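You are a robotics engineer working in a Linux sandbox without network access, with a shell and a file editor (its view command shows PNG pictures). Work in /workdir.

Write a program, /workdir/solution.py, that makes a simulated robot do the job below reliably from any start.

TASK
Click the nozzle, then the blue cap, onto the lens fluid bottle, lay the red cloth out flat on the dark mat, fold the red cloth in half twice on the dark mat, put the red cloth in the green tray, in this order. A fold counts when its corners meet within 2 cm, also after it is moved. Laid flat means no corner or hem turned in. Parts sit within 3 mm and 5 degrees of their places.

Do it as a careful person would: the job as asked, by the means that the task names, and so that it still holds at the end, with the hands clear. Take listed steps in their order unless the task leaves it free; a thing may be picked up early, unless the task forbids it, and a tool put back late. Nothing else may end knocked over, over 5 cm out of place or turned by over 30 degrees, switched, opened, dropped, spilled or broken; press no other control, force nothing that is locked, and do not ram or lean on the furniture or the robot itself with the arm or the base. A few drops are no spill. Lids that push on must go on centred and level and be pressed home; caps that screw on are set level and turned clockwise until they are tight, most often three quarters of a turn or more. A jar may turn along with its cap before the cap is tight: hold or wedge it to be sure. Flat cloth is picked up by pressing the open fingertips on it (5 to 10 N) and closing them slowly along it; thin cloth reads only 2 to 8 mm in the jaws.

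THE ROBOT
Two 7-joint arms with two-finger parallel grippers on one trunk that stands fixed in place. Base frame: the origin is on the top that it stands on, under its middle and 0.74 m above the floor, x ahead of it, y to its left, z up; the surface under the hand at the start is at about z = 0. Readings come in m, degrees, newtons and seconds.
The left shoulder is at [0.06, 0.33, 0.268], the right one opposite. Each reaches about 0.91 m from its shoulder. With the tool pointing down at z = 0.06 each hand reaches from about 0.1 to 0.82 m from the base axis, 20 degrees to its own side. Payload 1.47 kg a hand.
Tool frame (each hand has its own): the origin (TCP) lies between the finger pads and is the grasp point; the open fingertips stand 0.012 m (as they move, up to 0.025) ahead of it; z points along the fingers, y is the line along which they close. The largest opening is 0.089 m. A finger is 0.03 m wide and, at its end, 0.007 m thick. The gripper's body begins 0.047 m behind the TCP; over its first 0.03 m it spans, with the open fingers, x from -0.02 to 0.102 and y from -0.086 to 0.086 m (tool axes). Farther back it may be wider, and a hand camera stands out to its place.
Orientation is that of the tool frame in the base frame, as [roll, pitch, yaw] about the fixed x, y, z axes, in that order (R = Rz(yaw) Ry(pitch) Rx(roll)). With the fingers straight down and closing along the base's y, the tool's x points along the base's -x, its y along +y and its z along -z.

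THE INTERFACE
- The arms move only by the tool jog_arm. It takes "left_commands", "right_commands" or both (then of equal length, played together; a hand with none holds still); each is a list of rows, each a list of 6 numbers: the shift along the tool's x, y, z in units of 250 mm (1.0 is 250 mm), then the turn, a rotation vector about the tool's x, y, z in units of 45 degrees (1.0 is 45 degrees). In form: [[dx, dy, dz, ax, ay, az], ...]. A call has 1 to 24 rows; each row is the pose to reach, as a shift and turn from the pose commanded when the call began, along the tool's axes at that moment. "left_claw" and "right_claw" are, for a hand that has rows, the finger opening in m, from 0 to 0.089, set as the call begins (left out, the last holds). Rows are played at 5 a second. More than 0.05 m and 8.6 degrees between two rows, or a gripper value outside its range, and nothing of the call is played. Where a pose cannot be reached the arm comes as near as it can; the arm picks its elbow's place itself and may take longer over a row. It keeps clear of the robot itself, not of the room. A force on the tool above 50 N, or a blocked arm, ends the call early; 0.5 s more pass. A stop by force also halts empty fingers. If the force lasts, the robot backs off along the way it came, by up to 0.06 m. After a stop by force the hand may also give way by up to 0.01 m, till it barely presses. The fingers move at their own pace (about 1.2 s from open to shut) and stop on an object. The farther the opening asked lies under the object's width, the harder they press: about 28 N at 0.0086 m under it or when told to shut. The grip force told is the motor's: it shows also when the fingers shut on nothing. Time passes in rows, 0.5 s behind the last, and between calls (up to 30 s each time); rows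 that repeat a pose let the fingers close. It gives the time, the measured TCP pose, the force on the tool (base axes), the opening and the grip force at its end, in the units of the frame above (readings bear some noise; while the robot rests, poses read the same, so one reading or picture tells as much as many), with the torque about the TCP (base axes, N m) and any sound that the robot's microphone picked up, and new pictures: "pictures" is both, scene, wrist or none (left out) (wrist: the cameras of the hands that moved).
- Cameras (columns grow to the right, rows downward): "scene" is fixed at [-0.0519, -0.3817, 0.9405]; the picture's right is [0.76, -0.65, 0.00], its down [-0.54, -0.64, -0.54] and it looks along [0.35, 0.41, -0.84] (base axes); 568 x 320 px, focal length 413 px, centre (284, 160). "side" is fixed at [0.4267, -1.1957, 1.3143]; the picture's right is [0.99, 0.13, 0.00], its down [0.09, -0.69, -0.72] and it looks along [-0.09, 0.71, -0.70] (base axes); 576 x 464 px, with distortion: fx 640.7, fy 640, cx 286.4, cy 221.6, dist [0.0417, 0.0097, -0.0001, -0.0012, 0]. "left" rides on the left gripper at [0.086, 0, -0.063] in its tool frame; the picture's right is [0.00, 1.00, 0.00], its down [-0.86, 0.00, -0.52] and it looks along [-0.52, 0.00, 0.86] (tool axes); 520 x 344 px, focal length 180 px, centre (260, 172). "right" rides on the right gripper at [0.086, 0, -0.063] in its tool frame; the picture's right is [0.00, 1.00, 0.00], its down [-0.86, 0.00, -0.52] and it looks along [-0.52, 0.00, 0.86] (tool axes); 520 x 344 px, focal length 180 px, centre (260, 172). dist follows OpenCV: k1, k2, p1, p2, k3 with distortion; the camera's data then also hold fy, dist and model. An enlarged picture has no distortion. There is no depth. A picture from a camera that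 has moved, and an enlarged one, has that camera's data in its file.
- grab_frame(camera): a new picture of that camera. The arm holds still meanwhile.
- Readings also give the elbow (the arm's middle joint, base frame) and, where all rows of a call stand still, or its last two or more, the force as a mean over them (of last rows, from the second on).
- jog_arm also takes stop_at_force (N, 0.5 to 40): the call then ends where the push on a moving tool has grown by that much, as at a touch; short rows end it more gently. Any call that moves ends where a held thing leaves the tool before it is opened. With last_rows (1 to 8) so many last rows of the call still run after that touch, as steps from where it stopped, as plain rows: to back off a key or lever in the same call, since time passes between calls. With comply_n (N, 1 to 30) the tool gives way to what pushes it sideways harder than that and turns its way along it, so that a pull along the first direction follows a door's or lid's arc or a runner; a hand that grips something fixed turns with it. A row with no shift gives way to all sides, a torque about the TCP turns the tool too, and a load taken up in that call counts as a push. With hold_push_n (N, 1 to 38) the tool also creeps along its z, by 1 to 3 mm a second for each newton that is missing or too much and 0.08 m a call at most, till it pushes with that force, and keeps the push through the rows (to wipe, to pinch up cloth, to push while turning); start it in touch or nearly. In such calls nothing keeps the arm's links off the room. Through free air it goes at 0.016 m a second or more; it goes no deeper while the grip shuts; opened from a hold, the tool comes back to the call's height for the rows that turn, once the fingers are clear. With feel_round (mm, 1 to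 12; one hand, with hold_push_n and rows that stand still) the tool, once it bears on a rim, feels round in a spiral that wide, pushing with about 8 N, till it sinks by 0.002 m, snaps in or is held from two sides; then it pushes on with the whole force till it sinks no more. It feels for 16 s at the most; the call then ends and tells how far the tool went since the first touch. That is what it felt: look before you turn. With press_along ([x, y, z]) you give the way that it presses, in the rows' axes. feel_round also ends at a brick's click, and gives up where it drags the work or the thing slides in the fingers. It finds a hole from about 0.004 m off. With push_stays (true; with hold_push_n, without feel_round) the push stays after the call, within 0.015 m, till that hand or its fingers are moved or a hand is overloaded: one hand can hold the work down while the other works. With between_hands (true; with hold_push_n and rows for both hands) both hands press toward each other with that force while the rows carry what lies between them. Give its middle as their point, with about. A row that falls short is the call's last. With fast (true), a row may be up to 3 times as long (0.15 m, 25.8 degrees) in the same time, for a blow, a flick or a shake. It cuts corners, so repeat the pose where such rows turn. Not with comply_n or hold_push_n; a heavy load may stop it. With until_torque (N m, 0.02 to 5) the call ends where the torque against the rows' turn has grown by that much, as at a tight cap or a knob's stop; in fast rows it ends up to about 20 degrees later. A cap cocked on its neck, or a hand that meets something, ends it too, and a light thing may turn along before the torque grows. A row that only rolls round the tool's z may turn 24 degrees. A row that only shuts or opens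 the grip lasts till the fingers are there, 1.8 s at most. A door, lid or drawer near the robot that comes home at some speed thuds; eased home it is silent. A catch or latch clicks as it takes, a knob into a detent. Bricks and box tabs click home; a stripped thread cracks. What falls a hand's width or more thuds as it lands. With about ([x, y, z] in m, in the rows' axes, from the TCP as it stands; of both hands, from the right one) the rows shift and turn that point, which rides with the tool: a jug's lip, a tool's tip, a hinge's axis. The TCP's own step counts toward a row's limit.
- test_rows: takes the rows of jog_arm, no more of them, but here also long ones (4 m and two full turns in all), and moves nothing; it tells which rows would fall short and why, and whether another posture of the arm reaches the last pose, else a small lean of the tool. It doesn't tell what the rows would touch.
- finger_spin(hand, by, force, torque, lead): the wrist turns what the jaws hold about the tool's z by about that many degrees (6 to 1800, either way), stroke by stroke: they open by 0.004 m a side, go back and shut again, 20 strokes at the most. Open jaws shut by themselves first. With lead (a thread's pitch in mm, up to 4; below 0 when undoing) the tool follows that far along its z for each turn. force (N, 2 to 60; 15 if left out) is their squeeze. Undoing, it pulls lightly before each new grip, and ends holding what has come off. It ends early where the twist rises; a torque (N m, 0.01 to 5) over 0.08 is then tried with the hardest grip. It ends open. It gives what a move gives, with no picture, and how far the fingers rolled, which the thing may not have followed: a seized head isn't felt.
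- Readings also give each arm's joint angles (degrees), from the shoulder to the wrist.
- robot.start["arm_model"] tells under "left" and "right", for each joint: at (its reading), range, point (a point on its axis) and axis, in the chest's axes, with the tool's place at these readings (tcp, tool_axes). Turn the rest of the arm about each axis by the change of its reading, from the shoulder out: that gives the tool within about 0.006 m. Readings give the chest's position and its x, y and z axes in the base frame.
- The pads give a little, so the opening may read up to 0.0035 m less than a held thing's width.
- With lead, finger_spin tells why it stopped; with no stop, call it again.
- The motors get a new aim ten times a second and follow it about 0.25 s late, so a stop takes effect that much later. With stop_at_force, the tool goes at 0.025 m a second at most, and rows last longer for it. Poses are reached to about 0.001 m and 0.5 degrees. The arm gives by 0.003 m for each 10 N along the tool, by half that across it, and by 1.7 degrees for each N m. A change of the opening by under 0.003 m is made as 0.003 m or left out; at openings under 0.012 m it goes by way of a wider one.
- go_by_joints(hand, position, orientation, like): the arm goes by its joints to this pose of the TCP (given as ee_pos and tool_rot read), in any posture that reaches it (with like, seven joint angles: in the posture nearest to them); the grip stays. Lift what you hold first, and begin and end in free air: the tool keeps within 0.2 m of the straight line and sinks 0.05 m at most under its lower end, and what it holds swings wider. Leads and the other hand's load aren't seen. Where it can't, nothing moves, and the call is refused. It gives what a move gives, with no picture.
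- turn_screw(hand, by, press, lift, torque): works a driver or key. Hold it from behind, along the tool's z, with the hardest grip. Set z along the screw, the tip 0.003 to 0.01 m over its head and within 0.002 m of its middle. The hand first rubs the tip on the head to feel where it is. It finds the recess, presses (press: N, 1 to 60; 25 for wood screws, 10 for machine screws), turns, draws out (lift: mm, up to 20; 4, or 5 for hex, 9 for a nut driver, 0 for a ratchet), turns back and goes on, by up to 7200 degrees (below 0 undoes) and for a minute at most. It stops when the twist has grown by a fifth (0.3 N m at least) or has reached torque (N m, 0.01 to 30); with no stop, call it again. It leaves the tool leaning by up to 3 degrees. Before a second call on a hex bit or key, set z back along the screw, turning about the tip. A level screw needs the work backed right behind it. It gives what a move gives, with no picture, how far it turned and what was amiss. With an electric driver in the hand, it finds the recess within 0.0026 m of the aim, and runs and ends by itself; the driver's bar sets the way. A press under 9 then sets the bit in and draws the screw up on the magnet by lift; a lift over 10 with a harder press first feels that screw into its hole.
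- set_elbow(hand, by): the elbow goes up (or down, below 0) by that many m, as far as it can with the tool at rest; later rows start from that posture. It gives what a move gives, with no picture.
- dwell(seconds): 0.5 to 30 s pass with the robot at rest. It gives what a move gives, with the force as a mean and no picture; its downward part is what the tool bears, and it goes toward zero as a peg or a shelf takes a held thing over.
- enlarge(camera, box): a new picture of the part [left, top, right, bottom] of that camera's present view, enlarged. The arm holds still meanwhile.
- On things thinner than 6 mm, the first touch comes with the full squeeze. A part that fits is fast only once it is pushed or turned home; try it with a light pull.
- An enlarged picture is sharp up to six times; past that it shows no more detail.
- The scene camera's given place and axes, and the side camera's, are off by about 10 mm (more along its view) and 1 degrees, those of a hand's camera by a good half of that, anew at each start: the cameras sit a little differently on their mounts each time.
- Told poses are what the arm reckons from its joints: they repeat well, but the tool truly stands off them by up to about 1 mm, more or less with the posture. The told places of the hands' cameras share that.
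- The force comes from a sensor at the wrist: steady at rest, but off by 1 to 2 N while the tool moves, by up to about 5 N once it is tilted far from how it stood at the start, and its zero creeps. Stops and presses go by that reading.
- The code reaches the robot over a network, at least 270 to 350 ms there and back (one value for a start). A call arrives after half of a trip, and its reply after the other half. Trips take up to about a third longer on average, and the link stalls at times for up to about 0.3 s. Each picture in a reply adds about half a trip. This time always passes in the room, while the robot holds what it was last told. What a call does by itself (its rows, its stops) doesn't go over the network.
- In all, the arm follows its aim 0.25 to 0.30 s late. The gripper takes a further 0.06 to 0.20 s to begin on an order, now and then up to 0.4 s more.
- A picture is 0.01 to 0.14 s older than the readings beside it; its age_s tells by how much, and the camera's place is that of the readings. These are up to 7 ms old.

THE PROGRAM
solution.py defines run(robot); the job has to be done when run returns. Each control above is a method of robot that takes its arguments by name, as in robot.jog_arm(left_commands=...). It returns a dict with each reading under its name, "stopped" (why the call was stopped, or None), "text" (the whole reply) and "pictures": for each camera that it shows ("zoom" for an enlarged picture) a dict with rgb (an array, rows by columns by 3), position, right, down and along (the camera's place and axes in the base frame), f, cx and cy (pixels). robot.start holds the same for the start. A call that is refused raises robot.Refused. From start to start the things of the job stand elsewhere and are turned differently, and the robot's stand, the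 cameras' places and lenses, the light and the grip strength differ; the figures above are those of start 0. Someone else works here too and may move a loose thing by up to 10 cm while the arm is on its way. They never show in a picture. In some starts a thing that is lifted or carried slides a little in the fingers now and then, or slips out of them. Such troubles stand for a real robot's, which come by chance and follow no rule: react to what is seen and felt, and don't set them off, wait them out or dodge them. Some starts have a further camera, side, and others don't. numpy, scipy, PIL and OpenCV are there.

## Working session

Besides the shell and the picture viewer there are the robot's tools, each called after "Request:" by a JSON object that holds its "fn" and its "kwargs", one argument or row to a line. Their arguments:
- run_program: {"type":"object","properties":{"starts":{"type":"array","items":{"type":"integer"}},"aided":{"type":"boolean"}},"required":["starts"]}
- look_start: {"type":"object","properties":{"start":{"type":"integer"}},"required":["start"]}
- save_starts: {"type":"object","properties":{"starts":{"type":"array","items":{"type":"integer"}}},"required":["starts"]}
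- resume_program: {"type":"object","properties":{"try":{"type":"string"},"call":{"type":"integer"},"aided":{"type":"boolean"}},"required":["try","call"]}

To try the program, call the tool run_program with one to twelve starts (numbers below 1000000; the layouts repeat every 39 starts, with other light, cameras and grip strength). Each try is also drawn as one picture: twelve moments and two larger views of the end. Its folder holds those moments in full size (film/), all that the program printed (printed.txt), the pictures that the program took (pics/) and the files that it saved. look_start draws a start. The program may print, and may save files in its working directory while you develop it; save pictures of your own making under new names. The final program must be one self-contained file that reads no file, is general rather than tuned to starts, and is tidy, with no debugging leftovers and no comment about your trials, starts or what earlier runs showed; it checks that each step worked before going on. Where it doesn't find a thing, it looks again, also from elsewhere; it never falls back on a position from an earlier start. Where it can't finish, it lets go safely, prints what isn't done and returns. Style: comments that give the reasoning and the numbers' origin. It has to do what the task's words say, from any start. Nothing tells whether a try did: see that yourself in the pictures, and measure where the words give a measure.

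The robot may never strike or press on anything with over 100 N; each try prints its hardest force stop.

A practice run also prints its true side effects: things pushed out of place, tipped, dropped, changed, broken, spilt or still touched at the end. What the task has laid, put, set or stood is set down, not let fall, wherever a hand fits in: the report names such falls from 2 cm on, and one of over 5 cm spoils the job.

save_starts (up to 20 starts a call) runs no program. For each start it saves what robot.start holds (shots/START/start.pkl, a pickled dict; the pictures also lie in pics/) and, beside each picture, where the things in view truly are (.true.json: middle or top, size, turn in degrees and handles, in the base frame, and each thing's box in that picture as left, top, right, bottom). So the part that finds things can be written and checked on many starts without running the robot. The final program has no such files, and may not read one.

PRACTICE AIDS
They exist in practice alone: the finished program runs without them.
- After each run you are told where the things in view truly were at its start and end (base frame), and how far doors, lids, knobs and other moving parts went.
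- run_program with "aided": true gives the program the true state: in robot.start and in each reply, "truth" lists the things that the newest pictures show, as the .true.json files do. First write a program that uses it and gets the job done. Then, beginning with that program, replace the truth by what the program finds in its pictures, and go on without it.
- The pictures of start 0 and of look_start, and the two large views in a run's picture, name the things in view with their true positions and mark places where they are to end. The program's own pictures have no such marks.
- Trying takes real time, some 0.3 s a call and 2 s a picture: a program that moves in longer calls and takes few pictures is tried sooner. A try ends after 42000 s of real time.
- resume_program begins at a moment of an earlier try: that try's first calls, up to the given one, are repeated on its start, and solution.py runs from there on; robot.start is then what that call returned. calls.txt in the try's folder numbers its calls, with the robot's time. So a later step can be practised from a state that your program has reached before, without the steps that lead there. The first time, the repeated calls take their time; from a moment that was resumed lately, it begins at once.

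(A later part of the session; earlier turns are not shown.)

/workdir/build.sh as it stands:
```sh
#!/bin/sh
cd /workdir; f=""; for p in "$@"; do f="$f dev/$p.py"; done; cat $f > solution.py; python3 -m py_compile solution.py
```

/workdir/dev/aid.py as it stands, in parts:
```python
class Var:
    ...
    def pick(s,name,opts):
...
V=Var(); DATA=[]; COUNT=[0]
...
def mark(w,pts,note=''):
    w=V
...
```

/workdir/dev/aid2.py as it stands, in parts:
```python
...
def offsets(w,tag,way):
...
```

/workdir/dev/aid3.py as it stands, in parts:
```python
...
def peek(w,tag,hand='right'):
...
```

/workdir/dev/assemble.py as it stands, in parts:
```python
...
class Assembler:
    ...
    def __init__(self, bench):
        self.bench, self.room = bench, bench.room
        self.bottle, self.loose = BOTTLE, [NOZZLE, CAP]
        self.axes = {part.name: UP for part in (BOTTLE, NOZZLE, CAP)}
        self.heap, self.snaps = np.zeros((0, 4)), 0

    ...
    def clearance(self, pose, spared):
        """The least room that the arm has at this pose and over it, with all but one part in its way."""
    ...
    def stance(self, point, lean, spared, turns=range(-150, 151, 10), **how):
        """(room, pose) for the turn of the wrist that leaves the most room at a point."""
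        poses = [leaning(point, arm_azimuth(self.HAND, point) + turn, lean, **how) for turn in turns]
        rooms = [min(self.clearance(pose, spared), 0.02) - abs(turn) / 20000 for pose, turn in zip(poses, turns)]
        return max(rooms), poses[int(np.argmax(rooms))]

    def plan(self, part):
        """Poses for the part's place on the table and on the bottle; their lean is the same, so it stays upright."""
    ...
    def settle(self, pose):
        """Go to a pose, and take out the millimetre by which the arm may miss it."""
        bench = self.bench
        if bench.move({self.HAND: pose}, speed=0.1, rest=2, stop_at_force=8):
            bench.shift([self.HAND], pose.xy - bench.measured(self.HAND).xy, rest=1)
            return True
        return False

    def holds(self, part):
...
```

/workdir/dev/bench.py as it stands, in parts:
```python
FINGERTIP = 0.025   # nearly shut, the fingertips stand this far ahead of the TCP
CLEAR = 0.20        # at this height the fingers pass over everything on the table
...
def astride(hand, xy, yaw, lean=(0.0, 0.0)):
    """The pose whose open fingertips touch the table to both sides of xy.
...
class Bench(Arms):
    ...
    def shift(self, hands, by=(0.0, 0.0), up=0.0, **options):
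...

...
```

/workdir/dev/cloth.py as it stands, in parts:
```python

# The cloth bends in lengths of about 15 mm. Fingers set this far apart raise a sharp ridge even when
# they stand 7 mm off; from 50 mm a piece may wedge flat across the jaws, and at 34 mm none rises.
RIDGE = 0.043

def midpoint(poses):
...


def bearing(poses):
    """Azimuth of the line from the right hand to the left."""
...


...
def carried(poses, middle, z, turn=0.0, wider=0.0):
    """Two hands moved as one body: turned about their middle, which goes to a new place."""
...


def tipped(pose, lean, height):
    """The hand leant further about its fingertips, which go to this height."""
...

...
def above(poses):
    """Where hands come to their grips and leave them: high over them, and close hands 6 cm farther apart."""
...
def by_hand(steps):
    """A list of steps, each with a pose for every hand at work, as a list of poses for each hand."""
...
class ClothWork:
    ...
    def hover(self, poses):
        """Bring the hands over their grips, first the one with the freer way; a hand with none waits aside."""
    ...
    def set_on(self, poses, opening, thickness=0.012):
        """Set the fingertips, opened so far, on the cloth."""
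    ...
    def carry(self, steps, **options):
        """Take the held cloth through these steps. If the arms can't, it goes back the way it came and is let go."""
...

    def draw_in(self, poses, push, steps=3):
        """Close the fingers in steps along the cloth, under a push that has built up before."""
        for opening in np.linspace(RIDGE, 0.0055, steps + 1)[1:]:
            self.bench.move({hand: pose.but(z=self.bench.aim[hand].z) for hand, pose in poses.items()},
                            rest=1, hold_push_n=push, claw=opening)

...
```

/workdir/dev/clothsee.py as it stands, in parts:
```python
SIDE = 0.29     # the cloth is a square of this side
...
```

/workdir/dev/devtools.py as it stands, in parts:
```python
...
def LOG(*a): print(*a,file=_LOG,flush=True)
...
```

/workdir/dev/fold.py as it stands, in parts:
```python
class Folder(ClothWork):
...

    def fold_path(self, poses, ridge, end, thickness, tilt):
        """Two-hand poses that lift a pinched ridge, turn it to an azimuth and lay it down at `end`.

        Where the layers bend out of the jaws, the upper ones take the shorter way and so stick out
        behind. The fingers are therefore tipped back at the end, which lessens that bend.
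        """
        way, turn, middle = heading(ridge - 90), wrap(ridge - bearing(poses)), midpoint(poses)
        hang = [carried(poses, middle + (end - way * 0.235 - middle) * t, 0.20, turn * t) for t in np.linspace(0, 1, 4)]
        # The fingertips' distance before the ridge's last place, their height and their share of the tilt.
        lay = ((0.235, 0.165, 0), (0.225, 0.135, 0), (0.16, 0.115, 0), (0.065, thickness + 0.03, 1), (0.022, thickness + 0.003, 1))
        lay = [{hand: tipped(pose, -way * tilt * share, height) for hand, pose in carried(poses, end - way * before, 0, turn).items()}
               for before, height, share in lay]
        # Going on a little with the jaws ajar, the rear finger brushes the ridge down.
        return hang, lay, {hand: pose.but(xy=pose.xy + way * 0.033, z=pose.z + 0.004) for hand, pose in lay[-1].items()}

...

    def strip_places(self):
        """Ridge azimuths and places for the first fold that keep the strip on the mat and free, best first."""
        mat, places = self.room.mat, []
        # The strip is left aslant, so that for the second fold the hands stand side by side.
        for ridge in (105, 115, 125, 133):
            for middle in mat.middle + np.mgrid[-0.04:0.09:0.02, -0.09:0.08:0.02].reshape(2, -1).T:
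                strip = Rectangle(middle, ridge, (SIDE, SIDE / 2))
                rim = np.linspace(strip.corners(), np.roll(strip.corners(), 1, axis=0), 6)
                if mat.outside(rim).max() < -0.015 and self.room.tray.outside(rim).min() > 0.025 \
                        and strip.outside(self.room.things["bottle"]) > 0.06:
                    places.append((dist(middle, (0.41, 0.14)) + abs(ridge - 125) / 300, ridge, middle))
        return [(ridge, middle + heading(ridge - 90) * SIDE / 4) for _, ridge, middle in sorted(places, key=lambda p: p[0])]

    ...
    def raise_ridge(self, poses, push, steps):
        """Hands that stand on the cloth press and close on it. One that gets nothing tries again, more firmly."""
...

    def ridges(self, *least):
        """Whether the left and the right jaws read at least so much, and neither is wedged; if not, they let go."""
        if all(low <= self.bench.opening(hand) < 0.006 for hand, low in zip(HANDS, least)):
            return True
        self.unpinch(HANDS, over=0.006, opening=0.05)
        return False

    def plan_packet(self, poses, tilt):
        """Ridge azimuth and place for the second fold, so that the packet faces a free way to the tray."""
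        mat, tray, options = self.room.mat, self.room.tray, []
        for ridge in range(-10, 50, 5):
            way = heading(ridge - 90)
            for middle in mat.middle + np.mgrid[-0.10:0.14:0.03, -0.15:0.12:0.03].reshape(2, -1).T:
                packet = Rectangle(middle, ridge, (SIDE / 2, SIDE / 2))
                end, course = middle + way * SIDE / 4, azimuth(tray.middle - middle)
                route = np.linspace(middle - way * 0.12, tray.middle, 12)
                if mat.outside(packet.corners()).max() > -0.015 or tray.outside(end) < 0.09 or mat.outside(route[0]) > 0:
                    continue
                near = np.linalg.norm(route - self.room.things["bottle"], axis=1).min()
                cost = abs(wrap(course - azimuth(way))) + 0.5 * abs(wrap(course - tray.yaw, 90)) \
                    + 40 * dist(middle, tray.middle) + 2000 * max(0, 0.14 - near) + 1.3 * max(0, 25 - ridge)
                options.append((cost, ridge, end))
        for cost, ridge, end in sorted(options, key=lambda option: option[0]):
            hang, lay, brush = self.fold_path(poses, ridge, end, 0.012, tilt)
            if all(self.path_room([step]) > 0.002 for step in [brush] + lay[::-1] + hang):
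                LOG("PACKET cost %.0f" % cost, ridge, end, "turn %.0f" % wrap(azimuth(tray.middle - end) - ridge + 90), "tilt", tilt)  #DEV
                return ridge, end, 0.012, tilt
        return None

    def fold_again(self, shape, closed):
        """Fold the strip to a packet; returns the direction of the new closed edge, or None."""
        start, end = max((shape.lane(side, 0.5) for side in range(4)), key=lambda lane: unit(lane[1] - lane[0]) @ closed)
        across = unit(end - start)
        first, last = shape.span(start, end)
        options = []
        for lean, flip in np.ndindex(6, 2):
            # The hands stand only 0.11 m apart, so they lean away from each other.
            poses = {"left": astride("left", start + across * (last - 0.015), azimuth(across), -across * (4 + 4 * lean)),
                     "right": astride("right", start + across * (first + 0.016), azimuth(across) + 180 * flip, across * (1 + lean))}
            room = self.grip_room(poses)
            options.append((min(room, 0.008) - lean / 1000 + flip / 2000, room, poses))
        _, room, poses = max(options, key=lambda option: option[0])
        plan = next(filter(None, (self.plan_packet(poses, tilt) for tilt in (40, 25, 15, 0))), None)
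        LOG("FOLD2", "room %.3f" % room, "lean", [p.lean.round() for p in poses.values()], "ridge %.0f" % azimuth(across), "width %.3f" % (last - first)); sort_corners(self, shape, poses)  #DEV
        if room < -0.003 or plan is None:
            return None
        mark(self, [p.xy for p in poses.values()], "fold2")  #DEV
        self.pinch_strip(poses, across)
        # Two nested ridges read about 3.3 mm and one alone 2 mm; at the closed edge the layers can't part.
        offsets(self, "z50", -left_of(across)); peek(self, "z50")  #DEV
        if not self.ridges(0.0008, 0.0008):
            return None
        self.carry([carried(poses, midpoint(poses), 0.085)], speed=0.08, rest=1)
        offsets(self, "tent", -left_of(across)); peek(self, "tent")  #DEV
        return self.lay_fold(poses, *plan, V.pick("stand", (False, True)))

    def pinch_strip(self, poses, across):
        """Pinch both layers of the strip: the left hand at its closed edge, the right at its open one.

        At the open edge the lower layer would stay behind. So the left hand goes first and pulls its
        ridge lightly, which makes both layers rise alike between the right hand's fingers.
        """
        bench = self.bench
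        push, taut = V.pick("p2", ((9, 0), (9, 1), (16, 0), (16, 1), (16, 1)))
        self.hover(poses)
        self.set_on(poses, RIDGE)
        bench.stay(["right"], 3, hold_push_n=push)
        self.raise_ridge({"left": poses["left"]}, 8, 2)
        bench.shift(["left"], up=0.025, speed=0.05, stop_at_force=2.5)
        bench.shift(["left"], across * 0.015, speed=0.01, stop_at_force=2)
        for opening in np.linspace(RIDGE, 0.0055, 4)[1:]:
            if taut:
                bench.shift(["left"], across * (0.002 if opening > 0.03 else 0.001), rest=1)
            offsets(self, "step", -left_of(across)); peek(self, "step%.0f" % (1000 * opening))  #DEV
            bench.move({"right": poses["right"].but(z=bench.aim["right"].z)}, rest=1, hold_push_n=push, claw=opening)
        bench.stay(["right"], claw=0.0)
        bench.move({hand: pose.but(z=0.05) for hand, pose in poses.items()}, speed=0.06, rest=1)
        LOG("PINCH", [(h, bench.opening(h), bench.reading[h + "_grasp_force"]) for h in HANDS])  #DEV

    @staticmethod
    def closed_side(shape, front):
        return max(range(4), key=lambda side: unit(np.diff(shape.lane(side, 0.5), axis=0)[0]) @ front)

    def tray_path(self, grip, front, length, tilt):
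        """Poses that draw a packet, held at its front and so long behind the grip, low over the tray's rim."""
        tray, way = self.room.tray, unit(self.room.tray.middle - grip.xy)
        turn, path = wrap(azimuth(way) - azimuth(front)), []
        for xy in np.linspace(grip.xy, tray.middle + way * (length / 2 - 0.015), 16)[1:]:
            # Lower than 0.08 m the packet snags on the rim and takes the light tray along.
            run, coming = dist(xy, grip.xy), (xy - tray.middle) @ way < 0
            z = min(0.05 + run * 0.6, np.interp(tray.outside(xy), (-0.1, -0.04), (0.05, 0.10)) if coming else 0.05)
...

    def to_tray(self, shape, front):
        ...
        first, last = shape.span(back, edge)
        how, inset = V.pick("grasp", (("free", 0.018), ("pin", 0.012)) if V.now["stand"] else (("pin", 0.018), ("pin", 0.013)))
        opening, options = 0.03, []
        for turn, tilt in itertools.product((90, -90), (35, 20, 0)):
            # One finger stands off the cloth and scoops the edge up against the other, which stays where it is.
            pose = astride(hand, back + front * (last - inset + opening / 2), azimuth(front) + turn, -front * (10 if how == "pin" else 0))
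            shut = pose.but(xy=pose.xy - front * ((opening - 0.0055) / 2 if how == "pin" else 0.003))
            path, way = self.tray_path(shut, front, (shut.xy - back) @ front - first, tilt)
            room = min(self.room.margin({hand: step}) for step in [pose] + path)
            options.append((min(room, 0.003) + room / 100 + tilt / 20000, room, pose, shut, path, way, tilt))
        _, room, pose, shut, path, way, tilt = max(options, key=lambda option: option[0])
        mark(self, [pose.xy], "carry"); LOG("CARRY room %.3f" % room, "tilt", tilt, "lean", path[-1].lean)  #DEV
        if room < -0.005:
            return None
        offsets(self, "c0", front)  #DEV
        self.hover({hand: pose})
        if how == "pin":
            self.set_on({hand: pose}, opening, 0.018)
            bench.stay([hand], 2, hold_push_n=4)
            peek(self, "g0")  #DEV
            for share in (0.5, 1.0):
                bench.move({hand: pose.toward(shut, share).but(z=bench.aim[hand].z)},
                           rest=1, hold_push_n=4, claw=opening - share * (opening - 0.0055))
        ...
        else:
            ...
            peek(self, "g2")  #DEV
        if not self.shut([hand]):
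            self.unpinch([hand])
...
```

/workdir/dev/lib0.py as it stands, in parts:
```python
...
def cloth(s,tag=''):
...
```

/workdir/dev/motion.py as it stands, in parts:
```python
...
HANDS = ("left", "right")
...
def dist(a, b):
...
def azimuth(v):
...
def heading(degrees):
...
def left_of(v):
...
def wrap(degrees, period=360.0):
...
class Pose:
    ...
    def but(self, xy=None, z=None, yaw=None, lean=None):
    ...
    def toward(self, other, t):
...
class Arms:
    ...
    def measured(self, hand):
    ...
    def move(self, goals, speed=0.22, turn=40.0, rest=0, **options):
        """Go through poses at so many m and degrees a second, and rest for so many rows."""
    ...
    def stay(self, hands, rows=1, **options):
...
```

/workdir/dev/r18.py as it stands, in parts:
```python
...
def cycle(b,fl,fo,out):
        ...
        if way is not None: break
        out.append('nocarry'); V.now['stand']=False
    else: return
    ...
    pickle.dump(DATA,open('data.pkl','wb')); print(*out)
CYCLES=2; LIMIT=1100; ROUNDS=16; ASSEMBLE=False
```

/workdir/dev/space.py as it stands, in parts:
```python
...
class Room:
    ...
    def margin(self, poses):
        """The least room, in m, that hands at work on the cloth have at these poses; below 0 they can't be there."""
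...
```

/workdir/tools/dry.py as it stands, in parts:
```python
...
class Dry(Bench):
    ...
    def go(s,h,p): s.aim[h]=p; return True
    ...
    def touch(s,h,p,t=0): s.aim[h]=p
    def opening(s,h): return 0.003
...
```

```bash
cd /workdir && cp dev/fold.py dev/fold_v5.py && python3 - <<'EOF'
import re
p='dev/assemble.py'; s=open(p).read()
s=s.replace("self.heap, self.snaps = np.zeros((0, 4)), 0","self.heap, self.snaps, self.blocked = np.zeros((0, 4)), 0, []")
s=s.replace("""        rooms = [min(self.clearance(pose, spared), 0.02) - abs(turn) / 20000 for pose, turn in zip(poses, turns)]
""","""        rooms = [min(self.clearance(pose, spared), 0.02) - abs(turn) / 20000
                 - 0.01 * sum(dist(pose.xy, bad.xy) < 0.03 and abs(pose.yaw - bad.yaw) < 25 for bad in self.blocked)
                 for pose, turn in zip(poses, turns)]
""")
s=s.replace("""            bench.shift([self.HAND], pose.xy - bench.measured(self.HAND).xy, rest=1)
            return True
        return False""","""            bench.shift([self.HAND], pose.xy - bench.measured(self.HAND).xy, rest=1)
            return True
        self.blocked.append(pose)
        return False""")
open(p,'w').write(s)

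p='dev/fold.py'; s=open(p).read()
a=s.index("    def fold_path"); b=s.index("    def strip_places")
s=s[:a]+'''    def fold_path(self, poses, ridge, end, thickness, tilt, deeper=0.0):
        """Two-hand poses that lift a pinched ridge, turn it to an azimuth and lay it down at `end`.

        Where the layers bend out of the jaws, the upper ones take the shorter way and so stick out
        behind. The fingers are therefore tipped back at the end, which lessens that bend. The right
        hand may have a deeper bite than the left; it then keeps that much farther down the cloth.
        """
        way, turn, middle = heading(ridge - 90), wrap(ridge - bearing(poses)), midpoint(poses)

        def down_the_cloth(step, slope):
            back, down = deeper * heading(90 - slope)
            return {**step, "right": step["right"].but(xy=step["right"].xy - way * back, z=step["right"].z - down)}

        hang = [carried(poses, middle + (end - way * 0.235 - middle) * t, 0.20, turn * t) for t in np.linspace(0, 1, 4)]
        # The fingertips' distance before the ridge's last place, their height, their share of the tilt, and the cloth's slope.
        rows = ((0.235, 0.165, 0, 0), (0.225, 0.135, 0, 0), (0.16, 0.115, 0, 25), (0.065, thickness + 0.03, 1, 65), (0.022, thickness + 0.003, 1, 90))
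        lay = [{hand: tipped(pose, -way * tilt * share, height) for hand, pose in carried(poses, end - way * before, 0, turn).items()}
               for before, height, share, _ in rows]
        # Going on a little with the jaws ajar, the rear finger brushes the ridge down.
        brush = {hand: pose.but(xy=pose.xy + way * 0.033, z=pose.z + 0.004) for hand, pose in lay[-1].items()}
        return [down_the_cloth(step, 0) for step in hang], [down_the_cloth(step, row[3]) for step, row in zip(lay, rows)], brush

    def lay_fold(self, poses, ridge, end, thickness, tilt, deeper=0.0):
        bench, way = self.bench, heading(ridge - 90)
        hang, lay, brush = self.fold_path(poses, ridge, end, thickness, tilt, deeper)
        self.carry(hang + lay[:1], speed=0.1, turn=25, rest=3)
        offsets(self, "hung", way); peek(self, "hung")  #DEV
        self.carry(lay[1:], speed=0.12, turn=30, rest=1)
        offsets(self, "laid", way); peek(self, "laid")  #DEV
        bench.stay(HANDS, 2, claw=0.022)
        bench.move(by_hand([brush, carried(brush, midpoint(brush), 0.09)]), speed=0.08)
        bench.move(above(carried(hang[-1], midpoint(brush) - way * 0.04, CLEAR)))
        offsets(self, "released", way)  #DEV
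        self.room.things["cloth"] = end - way * SIDE / 4
        return way

'''+s[b:]
a=s.index("        self.pinch_strip(poses, across)"); b=s.index("    @staticmethod\n    def closed_side")
s=s[:a]+'''        self.pinch_strip(poses, across)
        # Two nested ridges read about 3.3 mm and one alone 2 mm; at the closed edge the layers can't part.
        offsets(self, "z50", -left_of(across)); peek(self, "z50")  #DEV
        if not self.ridges(0.0008, 0.0008, 0.02):
            return None
        self.carry([{"left": poses["left"].but(z=0.085), "right": poses["right"].but(z=0.085 - CELL)}], speed=0.08, rest=1)
        offsets(self, "tent", -left_of(across)); peek(self, "tent")  #DEV
        return self.lay_fold(poses, *plan, CELL)

    def pinch_strip(self, poses, across):
        """Pinch both layers of the strip: the left hand at its closed edge, the right at its open one.

        At the open edge the lower layer would stay behind. So the left hand goes first and pulls its
        ridge lightly, which makes both layers rise alike between the right hand's fingers. These
        gather twice, as one stroke leaves the inner ridge too low to be held.
        """
        bench, right = self.bench, {"right": poses["right"]}
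        first, second = V.pick("p2", ((0.012, 0.046), (0.012, 0.046), (0.012, 0.040)))
        self.hover(poses)
        self.set_on(poses, RIDGE)
        bench.stay(right, 3, hold_push_n=9)
        self.raise_ridge({"left": poses["left"]}, 8, 2)
        for stroke, (start, stop) in enumerate(((RIDGE, first), (second, 0.0055))):
            if stroke:
                bench.move({"right": poses["right"].but(z=FINGERTIP + 0.009)}, rest=1)
                bench.stay(right, 2, claw=start)
                offsets(self, "again", -left_of(across)); peek(self, "again")  #DEV
                bench.touch("right", poses["right"])
                bench.stay(right, 3, hold_push_n=9)
            bench.shift(["left"], up=0.025 + stroke * CELL + FINGERTIP - bench.aim["left"].z, speed=0.05, stop_at_force=2.5)
            bench.shift(["left"], across * 0.015, speed=0.01, stop_at_force=2)
            offsets(self, "seeded", -left_of(across)); peek(self, "seeded")  #DEV
            self.draw_in(right, 9, 3, start, stop)
            offsets(self, "drawn", -left_of(across)); peek(self, "drawn")  #DEV
        bench.stay(right, claw=0.0)
        bench.move({"left": poses["left"].but(z=0.045 + CELL), "right": poses["right"].but(z=0.045)}, speed=0.06, rest=1)
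        LOG("PINCH", [(h, bench.opening(h), bench.reading[h + "_grasp_force"]) for h in HANDS])  #DEV

'''+s[b:]
s=s.replace('''    def ridges(self, *least):
        """Whether the left and the right jaws read at least so much, and neither is wedged; if not, they let go."""
        if all(low <= self.bench.opening(hand) < 0.006 for hand, low in zip(HANDS, least)):''','''    def ridges(self, left, right, most=0.006):
        """Whether the left and the right jaws read at least so much, and neither is wedged; if not, they let go."""
        if all(low <= self.bench.opening(hand) < most for hand, low in zip(HANDS, (left, right))):''')
s=s.replace("hang, lay, brush = self.fold_path(poses, ridge, end, 0.012, tilt)","hang, lay, brush = self.fold_path(poses, ridge, end, 0.012, tilt, CELL)")
s=s.replace("(length / 2 - 0.015), 16)","(length / 2 - 0.03), 16)")
a=s.index('        how, inset = V.pick("grasp"'); b=s.index("        if not self.shut([hand]):")
s=s[:a]+'''        opening, options = 0.03, []
        for turn, tilt in itertools.product((90, -90), (35, 20, 0)):
            # One finger stands off the cloth and scoops the edge up against the other, which stays where it is.
            pose = astride(hand, back + front * (last - 0.018 + opening / 2), azimuth(front) + turn, -front * 10)
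            shut = pose.but(xy=pose.xy - front * (opening - 0.0055) / 2)
            path, way = self.tray_path(shut, front, (shut.xy - back) @ front - first, tilt)
            room = min(self.room.margin({hand: step}) for step in [pose] + path)
            options.append((min(room, 0.003) + room / 100 + tilt / 20000, room, pose, shut, path, way, tilt))
        _, room, pose, shut, path, way, tilt = max(options, key=lambda option: option[0])
        mark(self, [pose.xy], "carry"); LOG("CARRY room %.3f" % room, "tilt", tilt, "lean", path[-1].lean)  #DEV
        if room < -0.005:
            return None
        offsets(self, "c0", front)  #DEV
        self.hover({hand: pose})
        self.set_on({hand: pose}, opening, 0.018)
        bench.stay([hand], 2, hold_push_n=4)
        for share in (0.5, 1.0):
            bench.move({hand: pose.toward(shut, share).but(z=bench.aim[hand].z)},
                       rest=1, hold_push_n=4, claw=opening - share * (opening - 0.0055))
'''+s[b:]
open(p,'w').write(s)

p='dev/cloth.py'; s=open(p).read()
s=s.replace('''# The cloth bends in lengths of about 15 mm. Fingers set this far apart raise a sharp ridge even when
# they stand 7 mm off; from 50 mm a piece may wedge flat across the jaws, and at 34 mm none rises.
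RIDGE = 0.043''','''CELL = 0.015    # the cloth bends in lengths of about this
# Fingers set this far apart raise a sharp ridge even when they stand 7 mm off; from 50 mm a piece
# may wedge flat across the jaws, and at 34 mm none rises.
RIDGE = 0.043''')
s=s.replace('''    def draw_in(self, poses, push, steps=3):''','''    def draw_in(self, poses, push, steps=3, start=RIDGE, stop=0.0055):''').replace("np.linspace(RIDGE, 0.0055, steps + 1)[1:]","np.linspace(start, stop, steps + 1)[1:]")
open(p,'w').write(s)
p='dev/r18.py'; s=open(p).read()
s=s.replace("; V.now['stand']=False","").replace("ROUNDS=16","ROUNDS=15")
open(p,'w').write(s)
EOF
./build.sh motion vision space clothsee things bench assemble cloth flatten fold devtools aid aid2 aid3 r18 && time python3 tools/dry.py 045 | cut -c1-250
```

```text
11 0.31:p3h 0.53:p32 0.95:sw 0.95:sw 0.96:sw 0.96:sw 0.94:sw 0.95:sw 0.51:F2 0.28:T 0.003 tilt 35 lean [16.9482 32.4754]
12 0.30:p3h 0.69:p01 0.91:sw 0.96:F1 0.97:F1 0.50:F2 0.29:T 0.006 tilt 35 lean [-9.5709 33.666 ]
14 0.31:p3h 0.54:p32 0.90:sw 0.90:sw 0.91:sw 0.91:sw 0.96:sw 0.96:sw 1.00:F1 0.51:F2 0.26:T 0.004 tilt 35 lean [ 7.8475 32.4347]
18 0.31:p3h 0.55:p32 0.90:sw 0.91:sw 0.90:sw 0.90:sw 0.90:sw 0.91:sw 0.94:sw 0.97:F1 0.52:F2 0.26:T 0.005 tilt 35 lean [-1.0937 32.4585]
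19 0.31:p3h 0.40:p31 0.50:p12 0.84:sw 0.94:sw 0.94:sw 0.95:sw 0.96:sw 0.97:F1 0.51:F2 0.29:T 0.004 tilt 35 lean [15.6272 31.9127]
2 0.29:p3h 0.54:pN0 0.40:p10 0.59:pNN 0.70:pN1 0.72:pN1 0.87:p10 0.86:sw 0.88:sw
21 0.30:p3h 0.60:pN0 0.91:sw 0.92:sw 0.96:F1 0.50:F2 0.27:T 0.004 tilt 35 lean [ 0.1438 30.1024]
22 0.28:p3h 0.46:p02 0.40:p23 0.75:p01 0.95:sw 0.97:sw 0.98:F1 0.98:F1 0.51:F2 0.26:T 0.023 tilt 20 lean [-6.7837 18.8144] 0.26:T 0.022 tilt 20 lean [-6.9908 18.7384]
3 0.31:p3h 0.58:p12 0.72:p01 0.93:sw 0.97:F1 0.98:sw 0.99:F1 0.52:F2 0.26:T 0.004 tilt 20 lean [25.149  18.3946]
4 0.28:p3h 0.42:p30 0.84:sw 0.86:sw 0.90:sw 0.91:sw 0.93:sw 0.93:sw 0.92:sw 0.94:F1 0.51:F2 0.29:T 0.003 tilt 35 lean [ 0.6556 33.1105]
6 0.29:p3h 0.42:pN2 0.46:p23 0.93:sw 0.93:sw 0.93:sw 0.93:sw 0.83:p21 0.94:sw 0.99:F1 0.51:F2 0.26:T 0.003 tilt 20 lean [22.758  18.6428]
7 0.31:p3h 0.47:pN2 0.45:p23 0.75:p30 0.87:p12 0.91:sw 0.92:p12 0.97:sw 0.96:sw 1.00:F1 0.51:F2 0.26:T 0.005 tilt 35 lean [15.206  31.7197]
real	0m59.511s
user	0m55.596s
sys	0m1.646s
```

Request:
{"fn": "run_program", "kwargs": {
  "starts": [3,11,12,14,19,21,22,7,23,25,26,28],
  "aided": true
}}

```text
start 3: the program ran to its end; ended at 628 s after 303 calls; force stops 0; side effects: none; picture: runs/046_start3/film.png
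truly, at the start (base frame, m): lens fluid bottle middle [0.364, -0.093, 0.037], turned 169.0 degrees; white dropper nozzle middle [0.146, -0.059, 0.014], turned 163.0 degrees; blue dropper cap middle [0.216, -0.139, 0.01], turned -54.0 degrees; red cloth middle [0.258, -0.297, 0.015], its own corners [[0.187, -0.221, 0.002], [0.149, -0.289, 0.017], [0.249, -0.437, 0.001], [0.346, -0.272, 0.001]], 31% lying open; dark mat top [0.405, 0.18, 0.0], turned 90.0 degrees; cloth tray top [0.601, -0.198, 0.004], turned -91.0 degrees; green tray middle [0.601, -0.198, 0.011], turned -91.0 degrees; pegged wooden platter middle [0.305, -0.62, 0.019], turned -90.0 degrees
truly, at the end (base frame, m): lens fluid bottle middle [0.364, -0.093, 0.037], turned 169.0 degrees; white dropper nozzle middle [0.146, -0.059, 0.014], turned 163.0 degrees; blue dropper cap middle [0.216, -0.139, 0.01], turned -54.0 degrees; red cloth middle [0.411, 0.127, 0.002], its own corners [[0.498, 0.274, 0.01], [0.273, 0.273, 0.003], [0.276, -0.015, 0.007], [0.497, -0.016, 0.008]], 86% lying open; dark mat top [0.405, 0.18, 0.0], turned 90.0 degrees; cloth tray top [0.601, -0.198, 0.004], turned -91.0 degrees; green tray middle [0.601, -0.198, 0.011], turned -91.0 degrees; small yellow t-shirt middle [0.588, 0.57, 0.035], its own corners (two of the hem, then the upper outer ends) [[0.491, 0.549, 0.002], [0.581, 0.535, 0.001], [0.66, 0.5, 0.001], [0.554, 0.668, 0.001]], the middle of its top edge [0.686, 0.609, 0.008], 23% lying open; folded green t-shirt middle [0.305, 0.551, 0.03], turned -89.0 degrees; folded orange t-shirt middle [0.311, 0.557, 0.01], turned -91.0 degrees
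EXC

start 11: the program ran to its end; ended at 474 s after 251 calls; force stops 0; side effects: none; picture: runs/046_start11/film.png
truly, at the start (base frame, m): lens fluid bottle middle [0.405, -0.056, 0.037], turned -34.0 degrees; white dropper nozzle middle [0.264, -0.058, 0.014], turned -104.0 degrees; blue dropper cap middle [0.316, -0.09, 0.01], turned 132.0 degrees; red cloth middle [0.303, -0.249, 0.016], its own corners [[0.217, -0.185, 0.01], [0.269, -0.231, 0.001], [0.283, -0.377, 0.001], [0.428, -0.242, 0.001]], 31% lying open; dark mat top [0.405, 0.23, 0.0], turned 90.0 degrees; cloth tray top [0.576, -0.104, 0.004], turned -89.0 degrees; green tray middle [0.576, -0.104, 0.011], turned -89.0 degrees; pegged wooden platter middle [0.305, -0.57, 0.019], turned -90.0 degrees
truly, at the end (base frame, m): lens fluid bottle middle [0.405, -0.056, 0.037], turned -34.0 degrees; white dropper nozzle middle [0.264, -0.058, 0.014], turned -104.0 degrees; blue dropper cap middle [0.316, -0.09, 0.01], turned 132.0 degrees; red cloth middle [0.593, -0.078, 0.009], its own corners [[0.547, 0.004, 0.024], [0.502, -0.042, 0.005], [0.502, -0.037, 0.005], [0.545, 0.004, 0.019]], 29% lying open; dark mat top [0.405, 0.23, 0.0], turned 90.0 degrees; cloth tray top [0.576, -0.104, 0.004], turned -89.0 degrees; folded green t-shirt middle [0.305, 0.601, 0.03], turned -89.0 degrees; folded orange t-shirt middle [0.311, 0.607, 0.01], turned -91.0 degrees; green tray middle [0.576, -0.104, 0.011], turned -89.0 degrees; small yellow t-shirt middle [0.588, 0.62, 0.035], its own corners (two of the hem, then the upper outer ends) [[0.491, 0.599, 0.002], [0.581, 0.585, 0.001], [0.66, 0.55, 0.001], [0.554, 0.718, 0.001]], the middle of its top edge [0.686, 0.659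, 0.008], 23% lying open
flat6 P75 T67

start 12: the program ran to its end; ended at 682 s after 330 calls; force stops 0; side effects: none; picture: runs/046_start12/film.png
truly, at the start (base frame, m): lens fluid bottle middle [0.277, -0.048, 0.037], turned 26.0 degrees; white dropper nozzle middle [0.088, -0.145, 0.014], turned -46.0 degrees; blue dropper cap middle [0.262, -0.133, 0.01], turned 2.0 degrees; red cloth middle [0.252, -0.249, 0.016], its own corners [[0.167, -0.185, 0.011], [0.219, -0.231, 0.001], [0.233, -0.377, 0.001], [0.367, -0.237, 0.001]], 30% lying open; dark mat top [0.355, 0.23, 0.0], turned 90.0 degrees; cloth tray top [0.472, -0.157, 0.004], turned -85.0 degrees; green tray middle [0.472, -0.157, 0.011], turned -85.0 degrees
truly, at the end (base frame, m): lens fluid bottle middle [0.277, -0.048, 0.037], turned 26.0 degrees; white dropper nozzle middle [0.088, -0.145, 0.014], turned -46.0 degrees; blue dropper cap middle [0.262, -0.133, 0.01], turned 2.0 degrees; red cloth middle [0.358, 0.175, 0.002], its own corners [[0.206, 0.041, 0.003], [0.222, 0.328, 0.001], [0.505, 0.312, 0.001], [0.491, 0.017, 0.001]], 96% lying open; dark mat top [0.355, 0.23, 0.0], turned 90.0 degrees; cloth tray top [0.465, -0.158, 0.004], turned -86.0 degrees; folded green t-shirt middle [0.255, 0.601, 0.03], turned -89.0 degrees; folded orange t-shirt middle [0.261, 0.607, 0.01], turned -91.0 degrees; small yellow t-shirt middle [0.538, 0.62, 0.035], its own corners (two of the hem, then the upper outer ends) [[0.441, 0.599, 0.002], [0.531, 0.585, 0.001], [0.61, 0.549, 0.001], [0.504, 0.718, 0.001]], the middle of its top edge [0.636, 0.659, 0.008], 23% lying open
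EXC

start 14: the program ran to its end; ended at 409 s after 224 calls; force stops 0; side effects: none; picture: runs/046_start14/film.png
truly, at the start (base frame, m): lens fluid bottle middle [0.359, -0.193, 0.037], turned 107.0 degrees; white dropper nozzle middle [0.349, -0.125, 0.014], turned 120.0 degrees; blue dropper cap middle [0.094, -0.091, 0.01], turned 68.0 degrees; red cloth middle [0.303, -0.299, 0.016], its own corners [[0.217, -0.235, 0.01], [0.269, -0.281, 0.001], [0.283, -0.427, 0.001], [0.428, -0.292, 0.001]], 31% lying open; dark mat top [0.405, 0.18, 0.0], turned 90.0 degrees; cloth tray top [0.564, -0.127, 0.004], turned -91.0 degrees; green tray middle [0.564, -0.127, 0.011], turned -91.0 degrees
truly, at the end (base frame, m): lens fluid bottle middle [0.359, -0.193, 0.037], turned 107.0 degrees; white dropper nozzle middle [0.349, -0.125, 0.014], turned 120.0 degrees; blue dropper cap middle [0.094, -0.091, 0.01], turned 68.0 degrees; red cloth middle [0.567, -0.099, 0.008], its own corners [[0.499, -0.02, 0.005], [0.484, -0.048, 0.005], [0.479, -0.051, 0.005], [0.488, -0.047, 0.005]], 28% lying open; dark mat top [0.405, 0.18, 0.0], turned 90.0 degrees; cloth tray top [0.564, -0.127, 0.004], turned -91.0 degrees; folded green t-shirt middle [0.305, 0.551, 0.03], turned -89.0 degrees; folded orange t-shirt middle [0.311, 0.557, 0.01], turned -91.0 degrees; green tray middle [0.564, -0.127, 0.011], turned -91.0 degrees; small yellow t-shirt middle [0.588, 0.57, 0.035], its own corners (two of the hem, then the upper outer ends) [[0.491, 0.549, 0.002], [0.581, 0.535, 0.001], [0.66, 0.5, 0.001], [0.554, 0.668, 0.001]], the middle of its top edge [0.686, 0.609, 0.008], 23% lying open
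flat5 P30 T37

start 19: the program ran to its end; ended at 781 s after 387 calls; force stops 0; side effects: none; picture: runs/046_start19/film.png
truly, at the start (base frame, m): lens fluid bottle middle [0.21, -0.084, 0.037], turned 160.0 degrees; white dropper nozzle middle [0.317, -0.089, 0.014], turned 106.0 degrees; blue dropper cap middle [0.065, -0.077, 0.01], turned 168.0 degrees; red cloth middle [0.282, -0.295, 0.016], its own corners [[0.199, -0.232, 0.001], [0.243, -0.3, 0.003], [0.268, -0.424, 0.001], [0.416, -0.324, 0.001]], 31% lying open; dark mat top [0.405, 0.18, 0.0], turned 90.0 degrees; cloth tray top [0.569, -0.175, 0.004], turned -67.0 degrees; pegged wooden platter middle [0.305, -0.62, 0.019], turned -90.0 degrees; window handle middle [0.779, -0.543, 0.537], turned to 0.0 degrees (shut 0.0, open 90.0); green tray middle [0.569, -0.175, 0.011], turned -67.0 degrees
truly, at the end (base frame, m): lens fluid bottle middle [0.21, -0.084, 0.037], turned 160.0 degrees; white dropper nozzle middle [0.317, -0.089, 0.014], turned 106.0 degrees; blue dropper cap middle [0.065, -0.077, 0.01], turned 168.0 degrees; red cloth middle [0.448, 0.191, 0.006], its own corners [[0.334, 0.199, 0.001], [0.47, 0.251, 0.001], [0.461, 0.313, 0.002], [0.345, 0.206, 0.001]], 34% lying open; dark mat top [0.405, 0.18, 0.0], turned 90.0 degrees; cloth tray top [0.569, -0.175, 0.004], turned -67.0 degrees; green tray middle [0.569, -0.175, 0.011], turned -67.0 degrees
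truly, parts that move: window handle turns from 0 (shut) to 90 (open) degrees: 0 at the start, 0 to 0 on the way, 0 at the end
flat14 P171

start 21: the program ran to its end; ended at 645 s after 339 calls; force stops 0; side effects: none; picture: runs/046_start21/film.png
truly, at the start (base frame, m): lens fluid bottle middle [0.028, -0.099, 0.037], turned -138.0 degrees; white dropper nozzle middle [0.317, -0.109, 0.014], turned -106.0 degrees; blue dropper cap middle [0.2, -0.09, 0.01], turned 28.0 degrees; red cloth middle [0.266, -0.307, 0.017], its own corners [[0.186, -0.239, 0.006], [0.224, -0.316, 0.001], [0.254, -0.434, 0.001], [0.366, -0.292, 0.001]], 30% lying open; dark mat top [0.405, 0.18, 0.0], turned 90.0 degrees; cloth tray top [0.546, -0.159, 0.004], turned -110.0 degrees; pegged wooden platter middle [0.305, -0.62, 0.019], turned -90.0 degrees; green tray middle [0.546, -0.159, 0.011], turned -110.0 degrees; nylon glide ring middle [0.12, -0.545, 0.006], turned 90.0 degrees
truly, at the end (base frame, m): lens fluid bottle middle [0.028, -0.099, 0.037], turned -138.0 degrees; white dropper nozzle middle [0.317, -0.109, 0.014], turned -106.0 degrees; blue dropper cap middle [0.2, -0.09, 0.01], turned 28.0 degrees; red cloth middle [0.542, -0.138, 0.008], its own corners [[0.451, -0.105, 0.013], [0.454, -0.098, 0.013], [0.454, -0.097, 0.015], [0.453, -0.101, 0.016]], 26% lying open; dark mat top [0.405, 0.18, 0.0], turned 90.0 degrees; cloth tray top [0.546, -0.159, 0.004], turned -110.0 degrees; folded green t-shirt middle [0.305, 0.551, 0.03], turned -89.0 degrees; folded orange t-shirt middle [0.311, 0.556, 0.01], turned -91.0 degrees; green tray middle [0.546, -0.159, 0.011], turned -110.0 degrees; small yellow t-shirt middle [0.589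, 0.57, 0.035], its own corners (two of the hem, then the upper outer ends) [[0.491, 0.548, 0.002], [0.581, 0.534, 0.001], [0.66, 0.499, 0.001], [0.554, 0.668, 0.001]], the middle of its top edge [0.686, 0.609, 0.008], 23% lying open
flat11 P15 T9

start 22: the program ran to its end; ended at 738 s after 339 calls; force stops 0; side effects: none; picture: runs/046_start22/film.png
truly, at the start (base frame, m): lens fluid bottle middle [0.323, -0.135, 0.037], turned 177.0 degrees; white dropper nozzle middle [0.348, -0.072, 0.014], turned -137.0 degrees; blue dropper cap middle [0.226, -0.105, 0.01], turned 157.0 degrees; red cloth middle [0.261, -0.256, 0.019], its own corners [[0.176, -0.188, 0.001], [0.228, -0.244, 0.001], [0.259, -0.371, 0.001], [0.386, -0.28, 0.001]], 28% lying open; dark mat top [0.405, 0.23, 0.0], turned 90.0 degrees; cloth tray top [0.514, -0.052, 0.004], turned -93.0 degrees; green tray middle [0.514, -0.052, 0.011], turned -93.0 degrees
truly, at the end (base frame, m): lens fluid bottle middle [0.323, -0.135, 0.037], turned 177.0 degrees; white dropper nozzle middle [0.348, -0.072, 0.014], turned -137.0 degrees; blue dropper cap middle [0.226, -0.105, 0.01], turned 157.0 degrees; red cloth middle [0.411, 0.227, 0.002], its own corners [[0.31, 0.063, 0.001], [0.579, 0.113, 0.005], [0.521, 0.396, 0.001], [0.253, 0.324, 0.001]], 91% lying open; dark mat top [0.405, 0.23, 0.0], turned 90.0 degrees; cloth tray top [0.514, -0.052, 0.004], turned -93.0 degrees; small yellow t-shirt middle [0.588, 0.62, 0.035], its own corners (two of the hem, then the upper outer ends) [[0.491, 0.599, 0.002], [0.581, 0.585, 0.001], [0.66, 0.55, 0.001], [0.554, 0.718, 0.001]], the middle of its top edge [0.686, 0.659, 0.008], 23% lying open; folded green t-shirt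 middle [0.305, 0.601, 0.03], turned -89.0 degrees; folded orange t-shirt middle [0.311, 0.607, 0.01], turned -91.0 degrees
EXC

start 7: the program ran to its end; ended at 406 s after 226 calls; force stops 0; side effects: none; picture: runs/046_start7/film.png
truly, at the start (base frame, m): lens fluid bottle middle [0.282, -0.086, 0.037], turned -90.0 degrees; white dropper nozzle middle [0.219, -0.109, 0.014], turned 65.0 degrees; blue dropper cap middle [0.157, -0.174, 0.01], turned -83.0 degrees; red cloth middle [0.253, -0.299, 0.016], its own corners [[0.167, -0.235, 0.01], [0.219, -0.281, 0.001], [0.233, -0.427, 0.001], [0.378, -0.292, 0.001]], 31% lying open; dark mat top [0.355, 0.18, 0.0], turned 90.0 degrees; cloth tray top [0.527, -0.219, 0.004], turned -115.0 degrees; pegged wooden platter middle [0.255, -0.62, 0.019], turned -90.0 degrees; green tray middle [0.527, -0.219, 0.011], turned -115.0 degrees
truly, at the end (base frame, m): lens fluid bottle middle [0.282, -0.086, 0.037], turned -90.0 degrees; white dropper nozzle middle [0.219, -0.109, 0.014], turned 65.0 degrees; blue dropper cap middle [0.157, -0.174, 0.01], turned -83.0 degrees; red cloth middle [0.535, -0.194, 0.008], its own corners [[0.452, -0.144, 0.005], [0.455, -0.133, 0.007], [0.464, -0.119, 0.005], [0.456, -0.141, 0.009]], 27% lying open; dark mat top [0.355, 0.18, 0.0], turned 90.0 degrees; cloth tray top [0.527, -0.219, 0.004], turned -115.0 degrees; folded green t-shirt middle [0.255, 0.551, 0.03], turned -89.0 degrees; folded orange t-shirt middle [0.261, 0.557, 0.01], turned -91.0 degrees; green tray middle [0.527, -0.219, 0.011], turned -115.0 degrees; small yellow t-shirt middle [0.538, 0.57, 0.035], its own corners (two of the hem, then the upper outer ends) [[0.441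, 0.549, 0.002], [0.531, 0.535, 0.001], [0.61, 0.499, 0.001], [0.504, 0.668, 0.001]], the middle of its top edge [0.636, 0.609, 0.008], 23% lying open
flat5 P25 T28

start 23: the program ran to its end; ended at 674 s after 324 calls; force stops 0; side effects: none; picture: runs/046_start23/film.png
truly, at the start (base frame, m): lens fluid bottle middle [0.256, -0.204, 0.037], turned -105.0 degrees; white dropper nozzle middle [0.064, -0.095, 0.014], turned 48.0 degrees; blue dropper cap middle [0.098, -0.164, 0.01], turned -107.0 degrees; red cloth middle [0.302, -0.399, 0.016], its own corners [[0.217, -0.335, 0.01], [0.269, -0.381, 0.001], [0.283, -0.527, 0.001], [0.416, -0.387, 0.001]], 30% lying open; dark mat top [0.405, 0.08, 0.0], turned 90.0 degrees; cloth tray top [0.528, -0.346, 0.004], turned -90.0 degrees; green tray middle [0.528, -0.346, 0.011], turned -90.0 degrees; pegged wooden platter middle [0.305, -0.72, 0.019], turned -90.0 degrees; nylon glide ring middle [0.12, -0.645, 0.006], turned 90.0 degrees
truly, at the end (base frame, m): lens fluid bottle middle [0.256, -0.204, 0.037], turned -105.0 degrees; white dropper nozzle middle [0.064, -0.095, 0.014], turned 48.0 degrees; blue dropper cap middle [0.098, -0.164, 0.01], turned -107.0 degrees; red cloth middle [0.357, 0.115, 0.005], its own corners [[0.507, 0.0, 0.001], [0.323, -0.023, 0.003], [0.273, 0.208, 0.005], [0.464, 0.25, 0.001]], 71% lying open; dark mat top [0.405, 0.08, 0.0], turned 90.0 degrees; cloth tray top [0.505, -0.351, 0.004], turned -91.0 degrees; folded green t-shirt middle [0.305, 0.451, 0.03], turned -89.0 degrees; folded orange t-shirt middle [0.311, 0.456, 0.01], turned -91.0 degrees; small yellow t-shirt middle [0.589, 0.47, 0.035], its own corners (two of the hem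, then the upper outer ends) [[0.491, 0.448, 0.002], [0.581, 0.434, 0.001], [0.66, 0.399, 0.001], [0.554, 0.568, 0.001]], the middle of its top edge [0.686, 0.509, 0.008], 23% lying open; green tray middle [0.505, -0.351, 0.011], turned -91.0 degrees
EXC

start 25: the program ran to its end; ended at 559 s after 310 calls; force stops 0; side effects: none; picture: runs/046_start25/film.png
truly, at the start (base frame, m): lens fluid bottle middle [0.306, -0.036, 0.037], turned 66.0 degrees; white dropper nozzle middle [0.059, 0.089, 0.014], turned 155.0 degrees; blue dropper cap middle [0.316, -0.115, 0.01], turned -132.0 degrees; red cloth middle [0.221, -0.227, 0.017], its own corners [[0.149, -0.159, 0.001], [0.181, -0.246, 0.001], [0.21, -0.346, 0.001], [0.339, -0.263, 0.001]], 28% lying open; dark mat top [0.355, 0.23, 0.0], turned 90.0 degrees; cloth tray top [0.515, -0.124, 0.004], turned -70.0 degrees; green tray middle [0.515, -0.124, 0.011], turned -70.0 degrees; pegged wooden platter middle [0.255, -0.57, 0.019], turned -90.0 degrees
truly, at the end (base frame, m): lens fluid bottle middle [0.306, -0.036, 0.037], turned 66.0 degrees; white dropper nozzle middle [0.059, 0.089, 0.014], turned 155.0 degrees; blue dropper cap middle [0.316, -0.115, 0.01], turned -132.0 degrees; red cloth middle [0.517, -0.102, 0.007], its own corners [[0.438, -0.041, 0.012], [0.445, -0.038, 0.005], [0.44, -0.041, 0.005], [0.436, -0.048, 0.005]], 26% lying open; dark mat top [0.355, 0.23, 0.0], turned 90.0 degrees; cloth tray top [0.515, -0.124, 0.004], turned -70.0 degrees; folded green t-shirt middle [0.255, 0.601, 0.03], turned -89.0 degrees; folded orange t-shirt middle [0.261, 0.607, 0.01], turned -91.0 degrees; green tray middle [0.515, -0.124, 0.011], turned -70.0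 degrees; small yellow t-shirt middle [0.538, 0.62, 0.035], its own corners (two of the hem, then the upper outer ends) [[0.441, 0.599, 0.002], [0.531, 0.585, 0.001], [0.61, 0.549, 0.001], [0.504, 0.718, 0.001]], the middle of its top edge [0.636, 0.659, 0.008], 23% lying open
flat10 P42 T13

start 26: the program ran to its end; ended at 418 s after 221 calls; force stops 0; side effects: none; picture: runs/046_start26/film.png
truly, at the start (base frame, m): lens fluid bottle middle [0.131, -0.023, 0.037], turned 113.0 degrees; white dropper nozzle middle [0.32, -0.08, 0.014], turned 135.0 degrees; blue dropper cap middle [0.187, -0.176, 0.01], turned 23.0 degrees; red cloth middle [0.303, -0.299, 0.016], its own corners [[0.217, -0.235, 0.01], [0.269, -0.281, 0.001], [0.283, -0.427, 0.001], [0.428, -0.292, 0.001]], 31% lying open; dark mat top [0.405, 0.18, 0.0], turned 90.0 degrees; cloth tray top [0.537, -0.179, 0.004], turned -77.0 degrees; pegged wooden platter middle [0.305, -0.62, 0.019], turned -90.0 degrees; green tray middle [0.537, -0.179, 0.011], turned -77.0 degrees
truly, at the end (base frame, m): lens fluid bottle middle [0.131, -0.023, 0.037], turned 113.0 degrees; white dropper nozzle middle [0.32, -0.08, 0.014], turned 135.0 degrees; blue dropper cap middle [0.187, -0.176, 0.01], turned 23.0 degrees; red cloth middle [0.527, -0.154, 0.009], its own corners [[0.443, -0.09, 0.017], [0.44, -0.115, 0.014], [0.437, -0.122, 0.012], [0.44, -0.124, 0.005]], 28% lying open; dark mat top [0.405, 0.18, 0.0], turned 90.0 degrees; cloth tray top [0.537, -0.179, 0.004], turned -77.0 degrees; folded green t-shirt middle [0.305, 0.551, 0.03], turned -89.0 degrees; folded orange t-shirt middle [0.311, 0.557, 0.01], turned -91.0 degrees; green tray middle [0.537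, -0.179, 0.011], turned -77.0 degrees; small yellow t-shirt middle [0.588, 0.57, 0.035], its own corners (two of the hem, then the upper outer ends) [[0.491, 0.549, 0.002], [0.581, 0.535, 0.001], [0.66, 0.5, 0.001], [0.554, 0.668, 0.001]], the middle of its top edge [0.686, 0.609, 0.008], 23% lying open
flat5 P38 T36

start 28: the program ran to its end; ended at 791 s after 431 calls; force stops 0; side effects: none; picture: runs/046_start28/film.png
truly, at the start (base frame, m): lens fluid bottle middle [0.222, -0.048, 0.037], turned 12.0 degrees; white dropper nozzle middle [0.257, -0.113, 0.014], turned -81.0 degrees; blue dropper cap middle [0.113, -0.085, 0.01], turned -26.0 degrees; red cloth middle [0.253, -0.249, 0.016], its own corners [[0.167, -0.185, 0.01], [0.219, -0.231, 0.001], [0.233, -0.377, 0.001], [0.378, -0.242, 0.001]], 31% lying open; dark mat top [0.355, 0.23, 0.0], turned 90.0 degrees; cloth tray top [0.527, -0.166, 0.004], turned -95.0 degrees; window handle middle [0.729, -0.493, 0.537], turned to 0.0 degrees (shut 0.0, open 90.0); green tray middle [0.527, -0.166, 0.011], turned -95.0 degrees; pegged wooden platter middle [0.255, -0.57, 0.019], turned -90.0 degrees
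truly, at the end (base frame, m): lens fluid bottle middle [0.222, -0.048, 0.037], turned 12.0 degrees; white dropper nozzle middle [0.257, -0.113, 0.014], turned -81.0 degrees; blue dropper cap middle [0.113, -0.085, 0.01], turned -26.0 degrees; red cloth middle [0.526, -0.154, 0.008], its own corners [[0.431, -0.143, 0.006], [0.43, -0.141, 0.015], [0.429, -0.124, 0.011], [0.431, -0.124, 0.005]], 27% lying open; dark mat top [0.355, 0.23, 0.0], turned 90.0 degrees; cloth tray top [0.527, -0.166, 0.004], turned -95.0 degrees; folded green t-shirt middle [0.255, 0.601, 0.03], turned -89.0 degrees; folded orange t-shirt middle [0.261, 0.607, 0.01], turned -91.0 degrees; green tray middle [0.527, -0.166, 0.011], turned -95.0 degrees; small yellow t-shirt middle [0.538, 0.62, 0.035], its own corners (two of the hem, then the upper outer ends) [[0.441, 0.599, 0.002], [0.531, 0.585, 0.001], [0.61, 0.549, 0.001], [0.504, 0.718, 0.001]], the middle of its top edge [0.636, 0.659, 0.008], 23% lying open
truly, parts that move: window handle turns from 0 (shut) to 90 (open) degrees: 0 at the start, 0 to 0 on the way, 0 at the end
flat15 P22 T20
```

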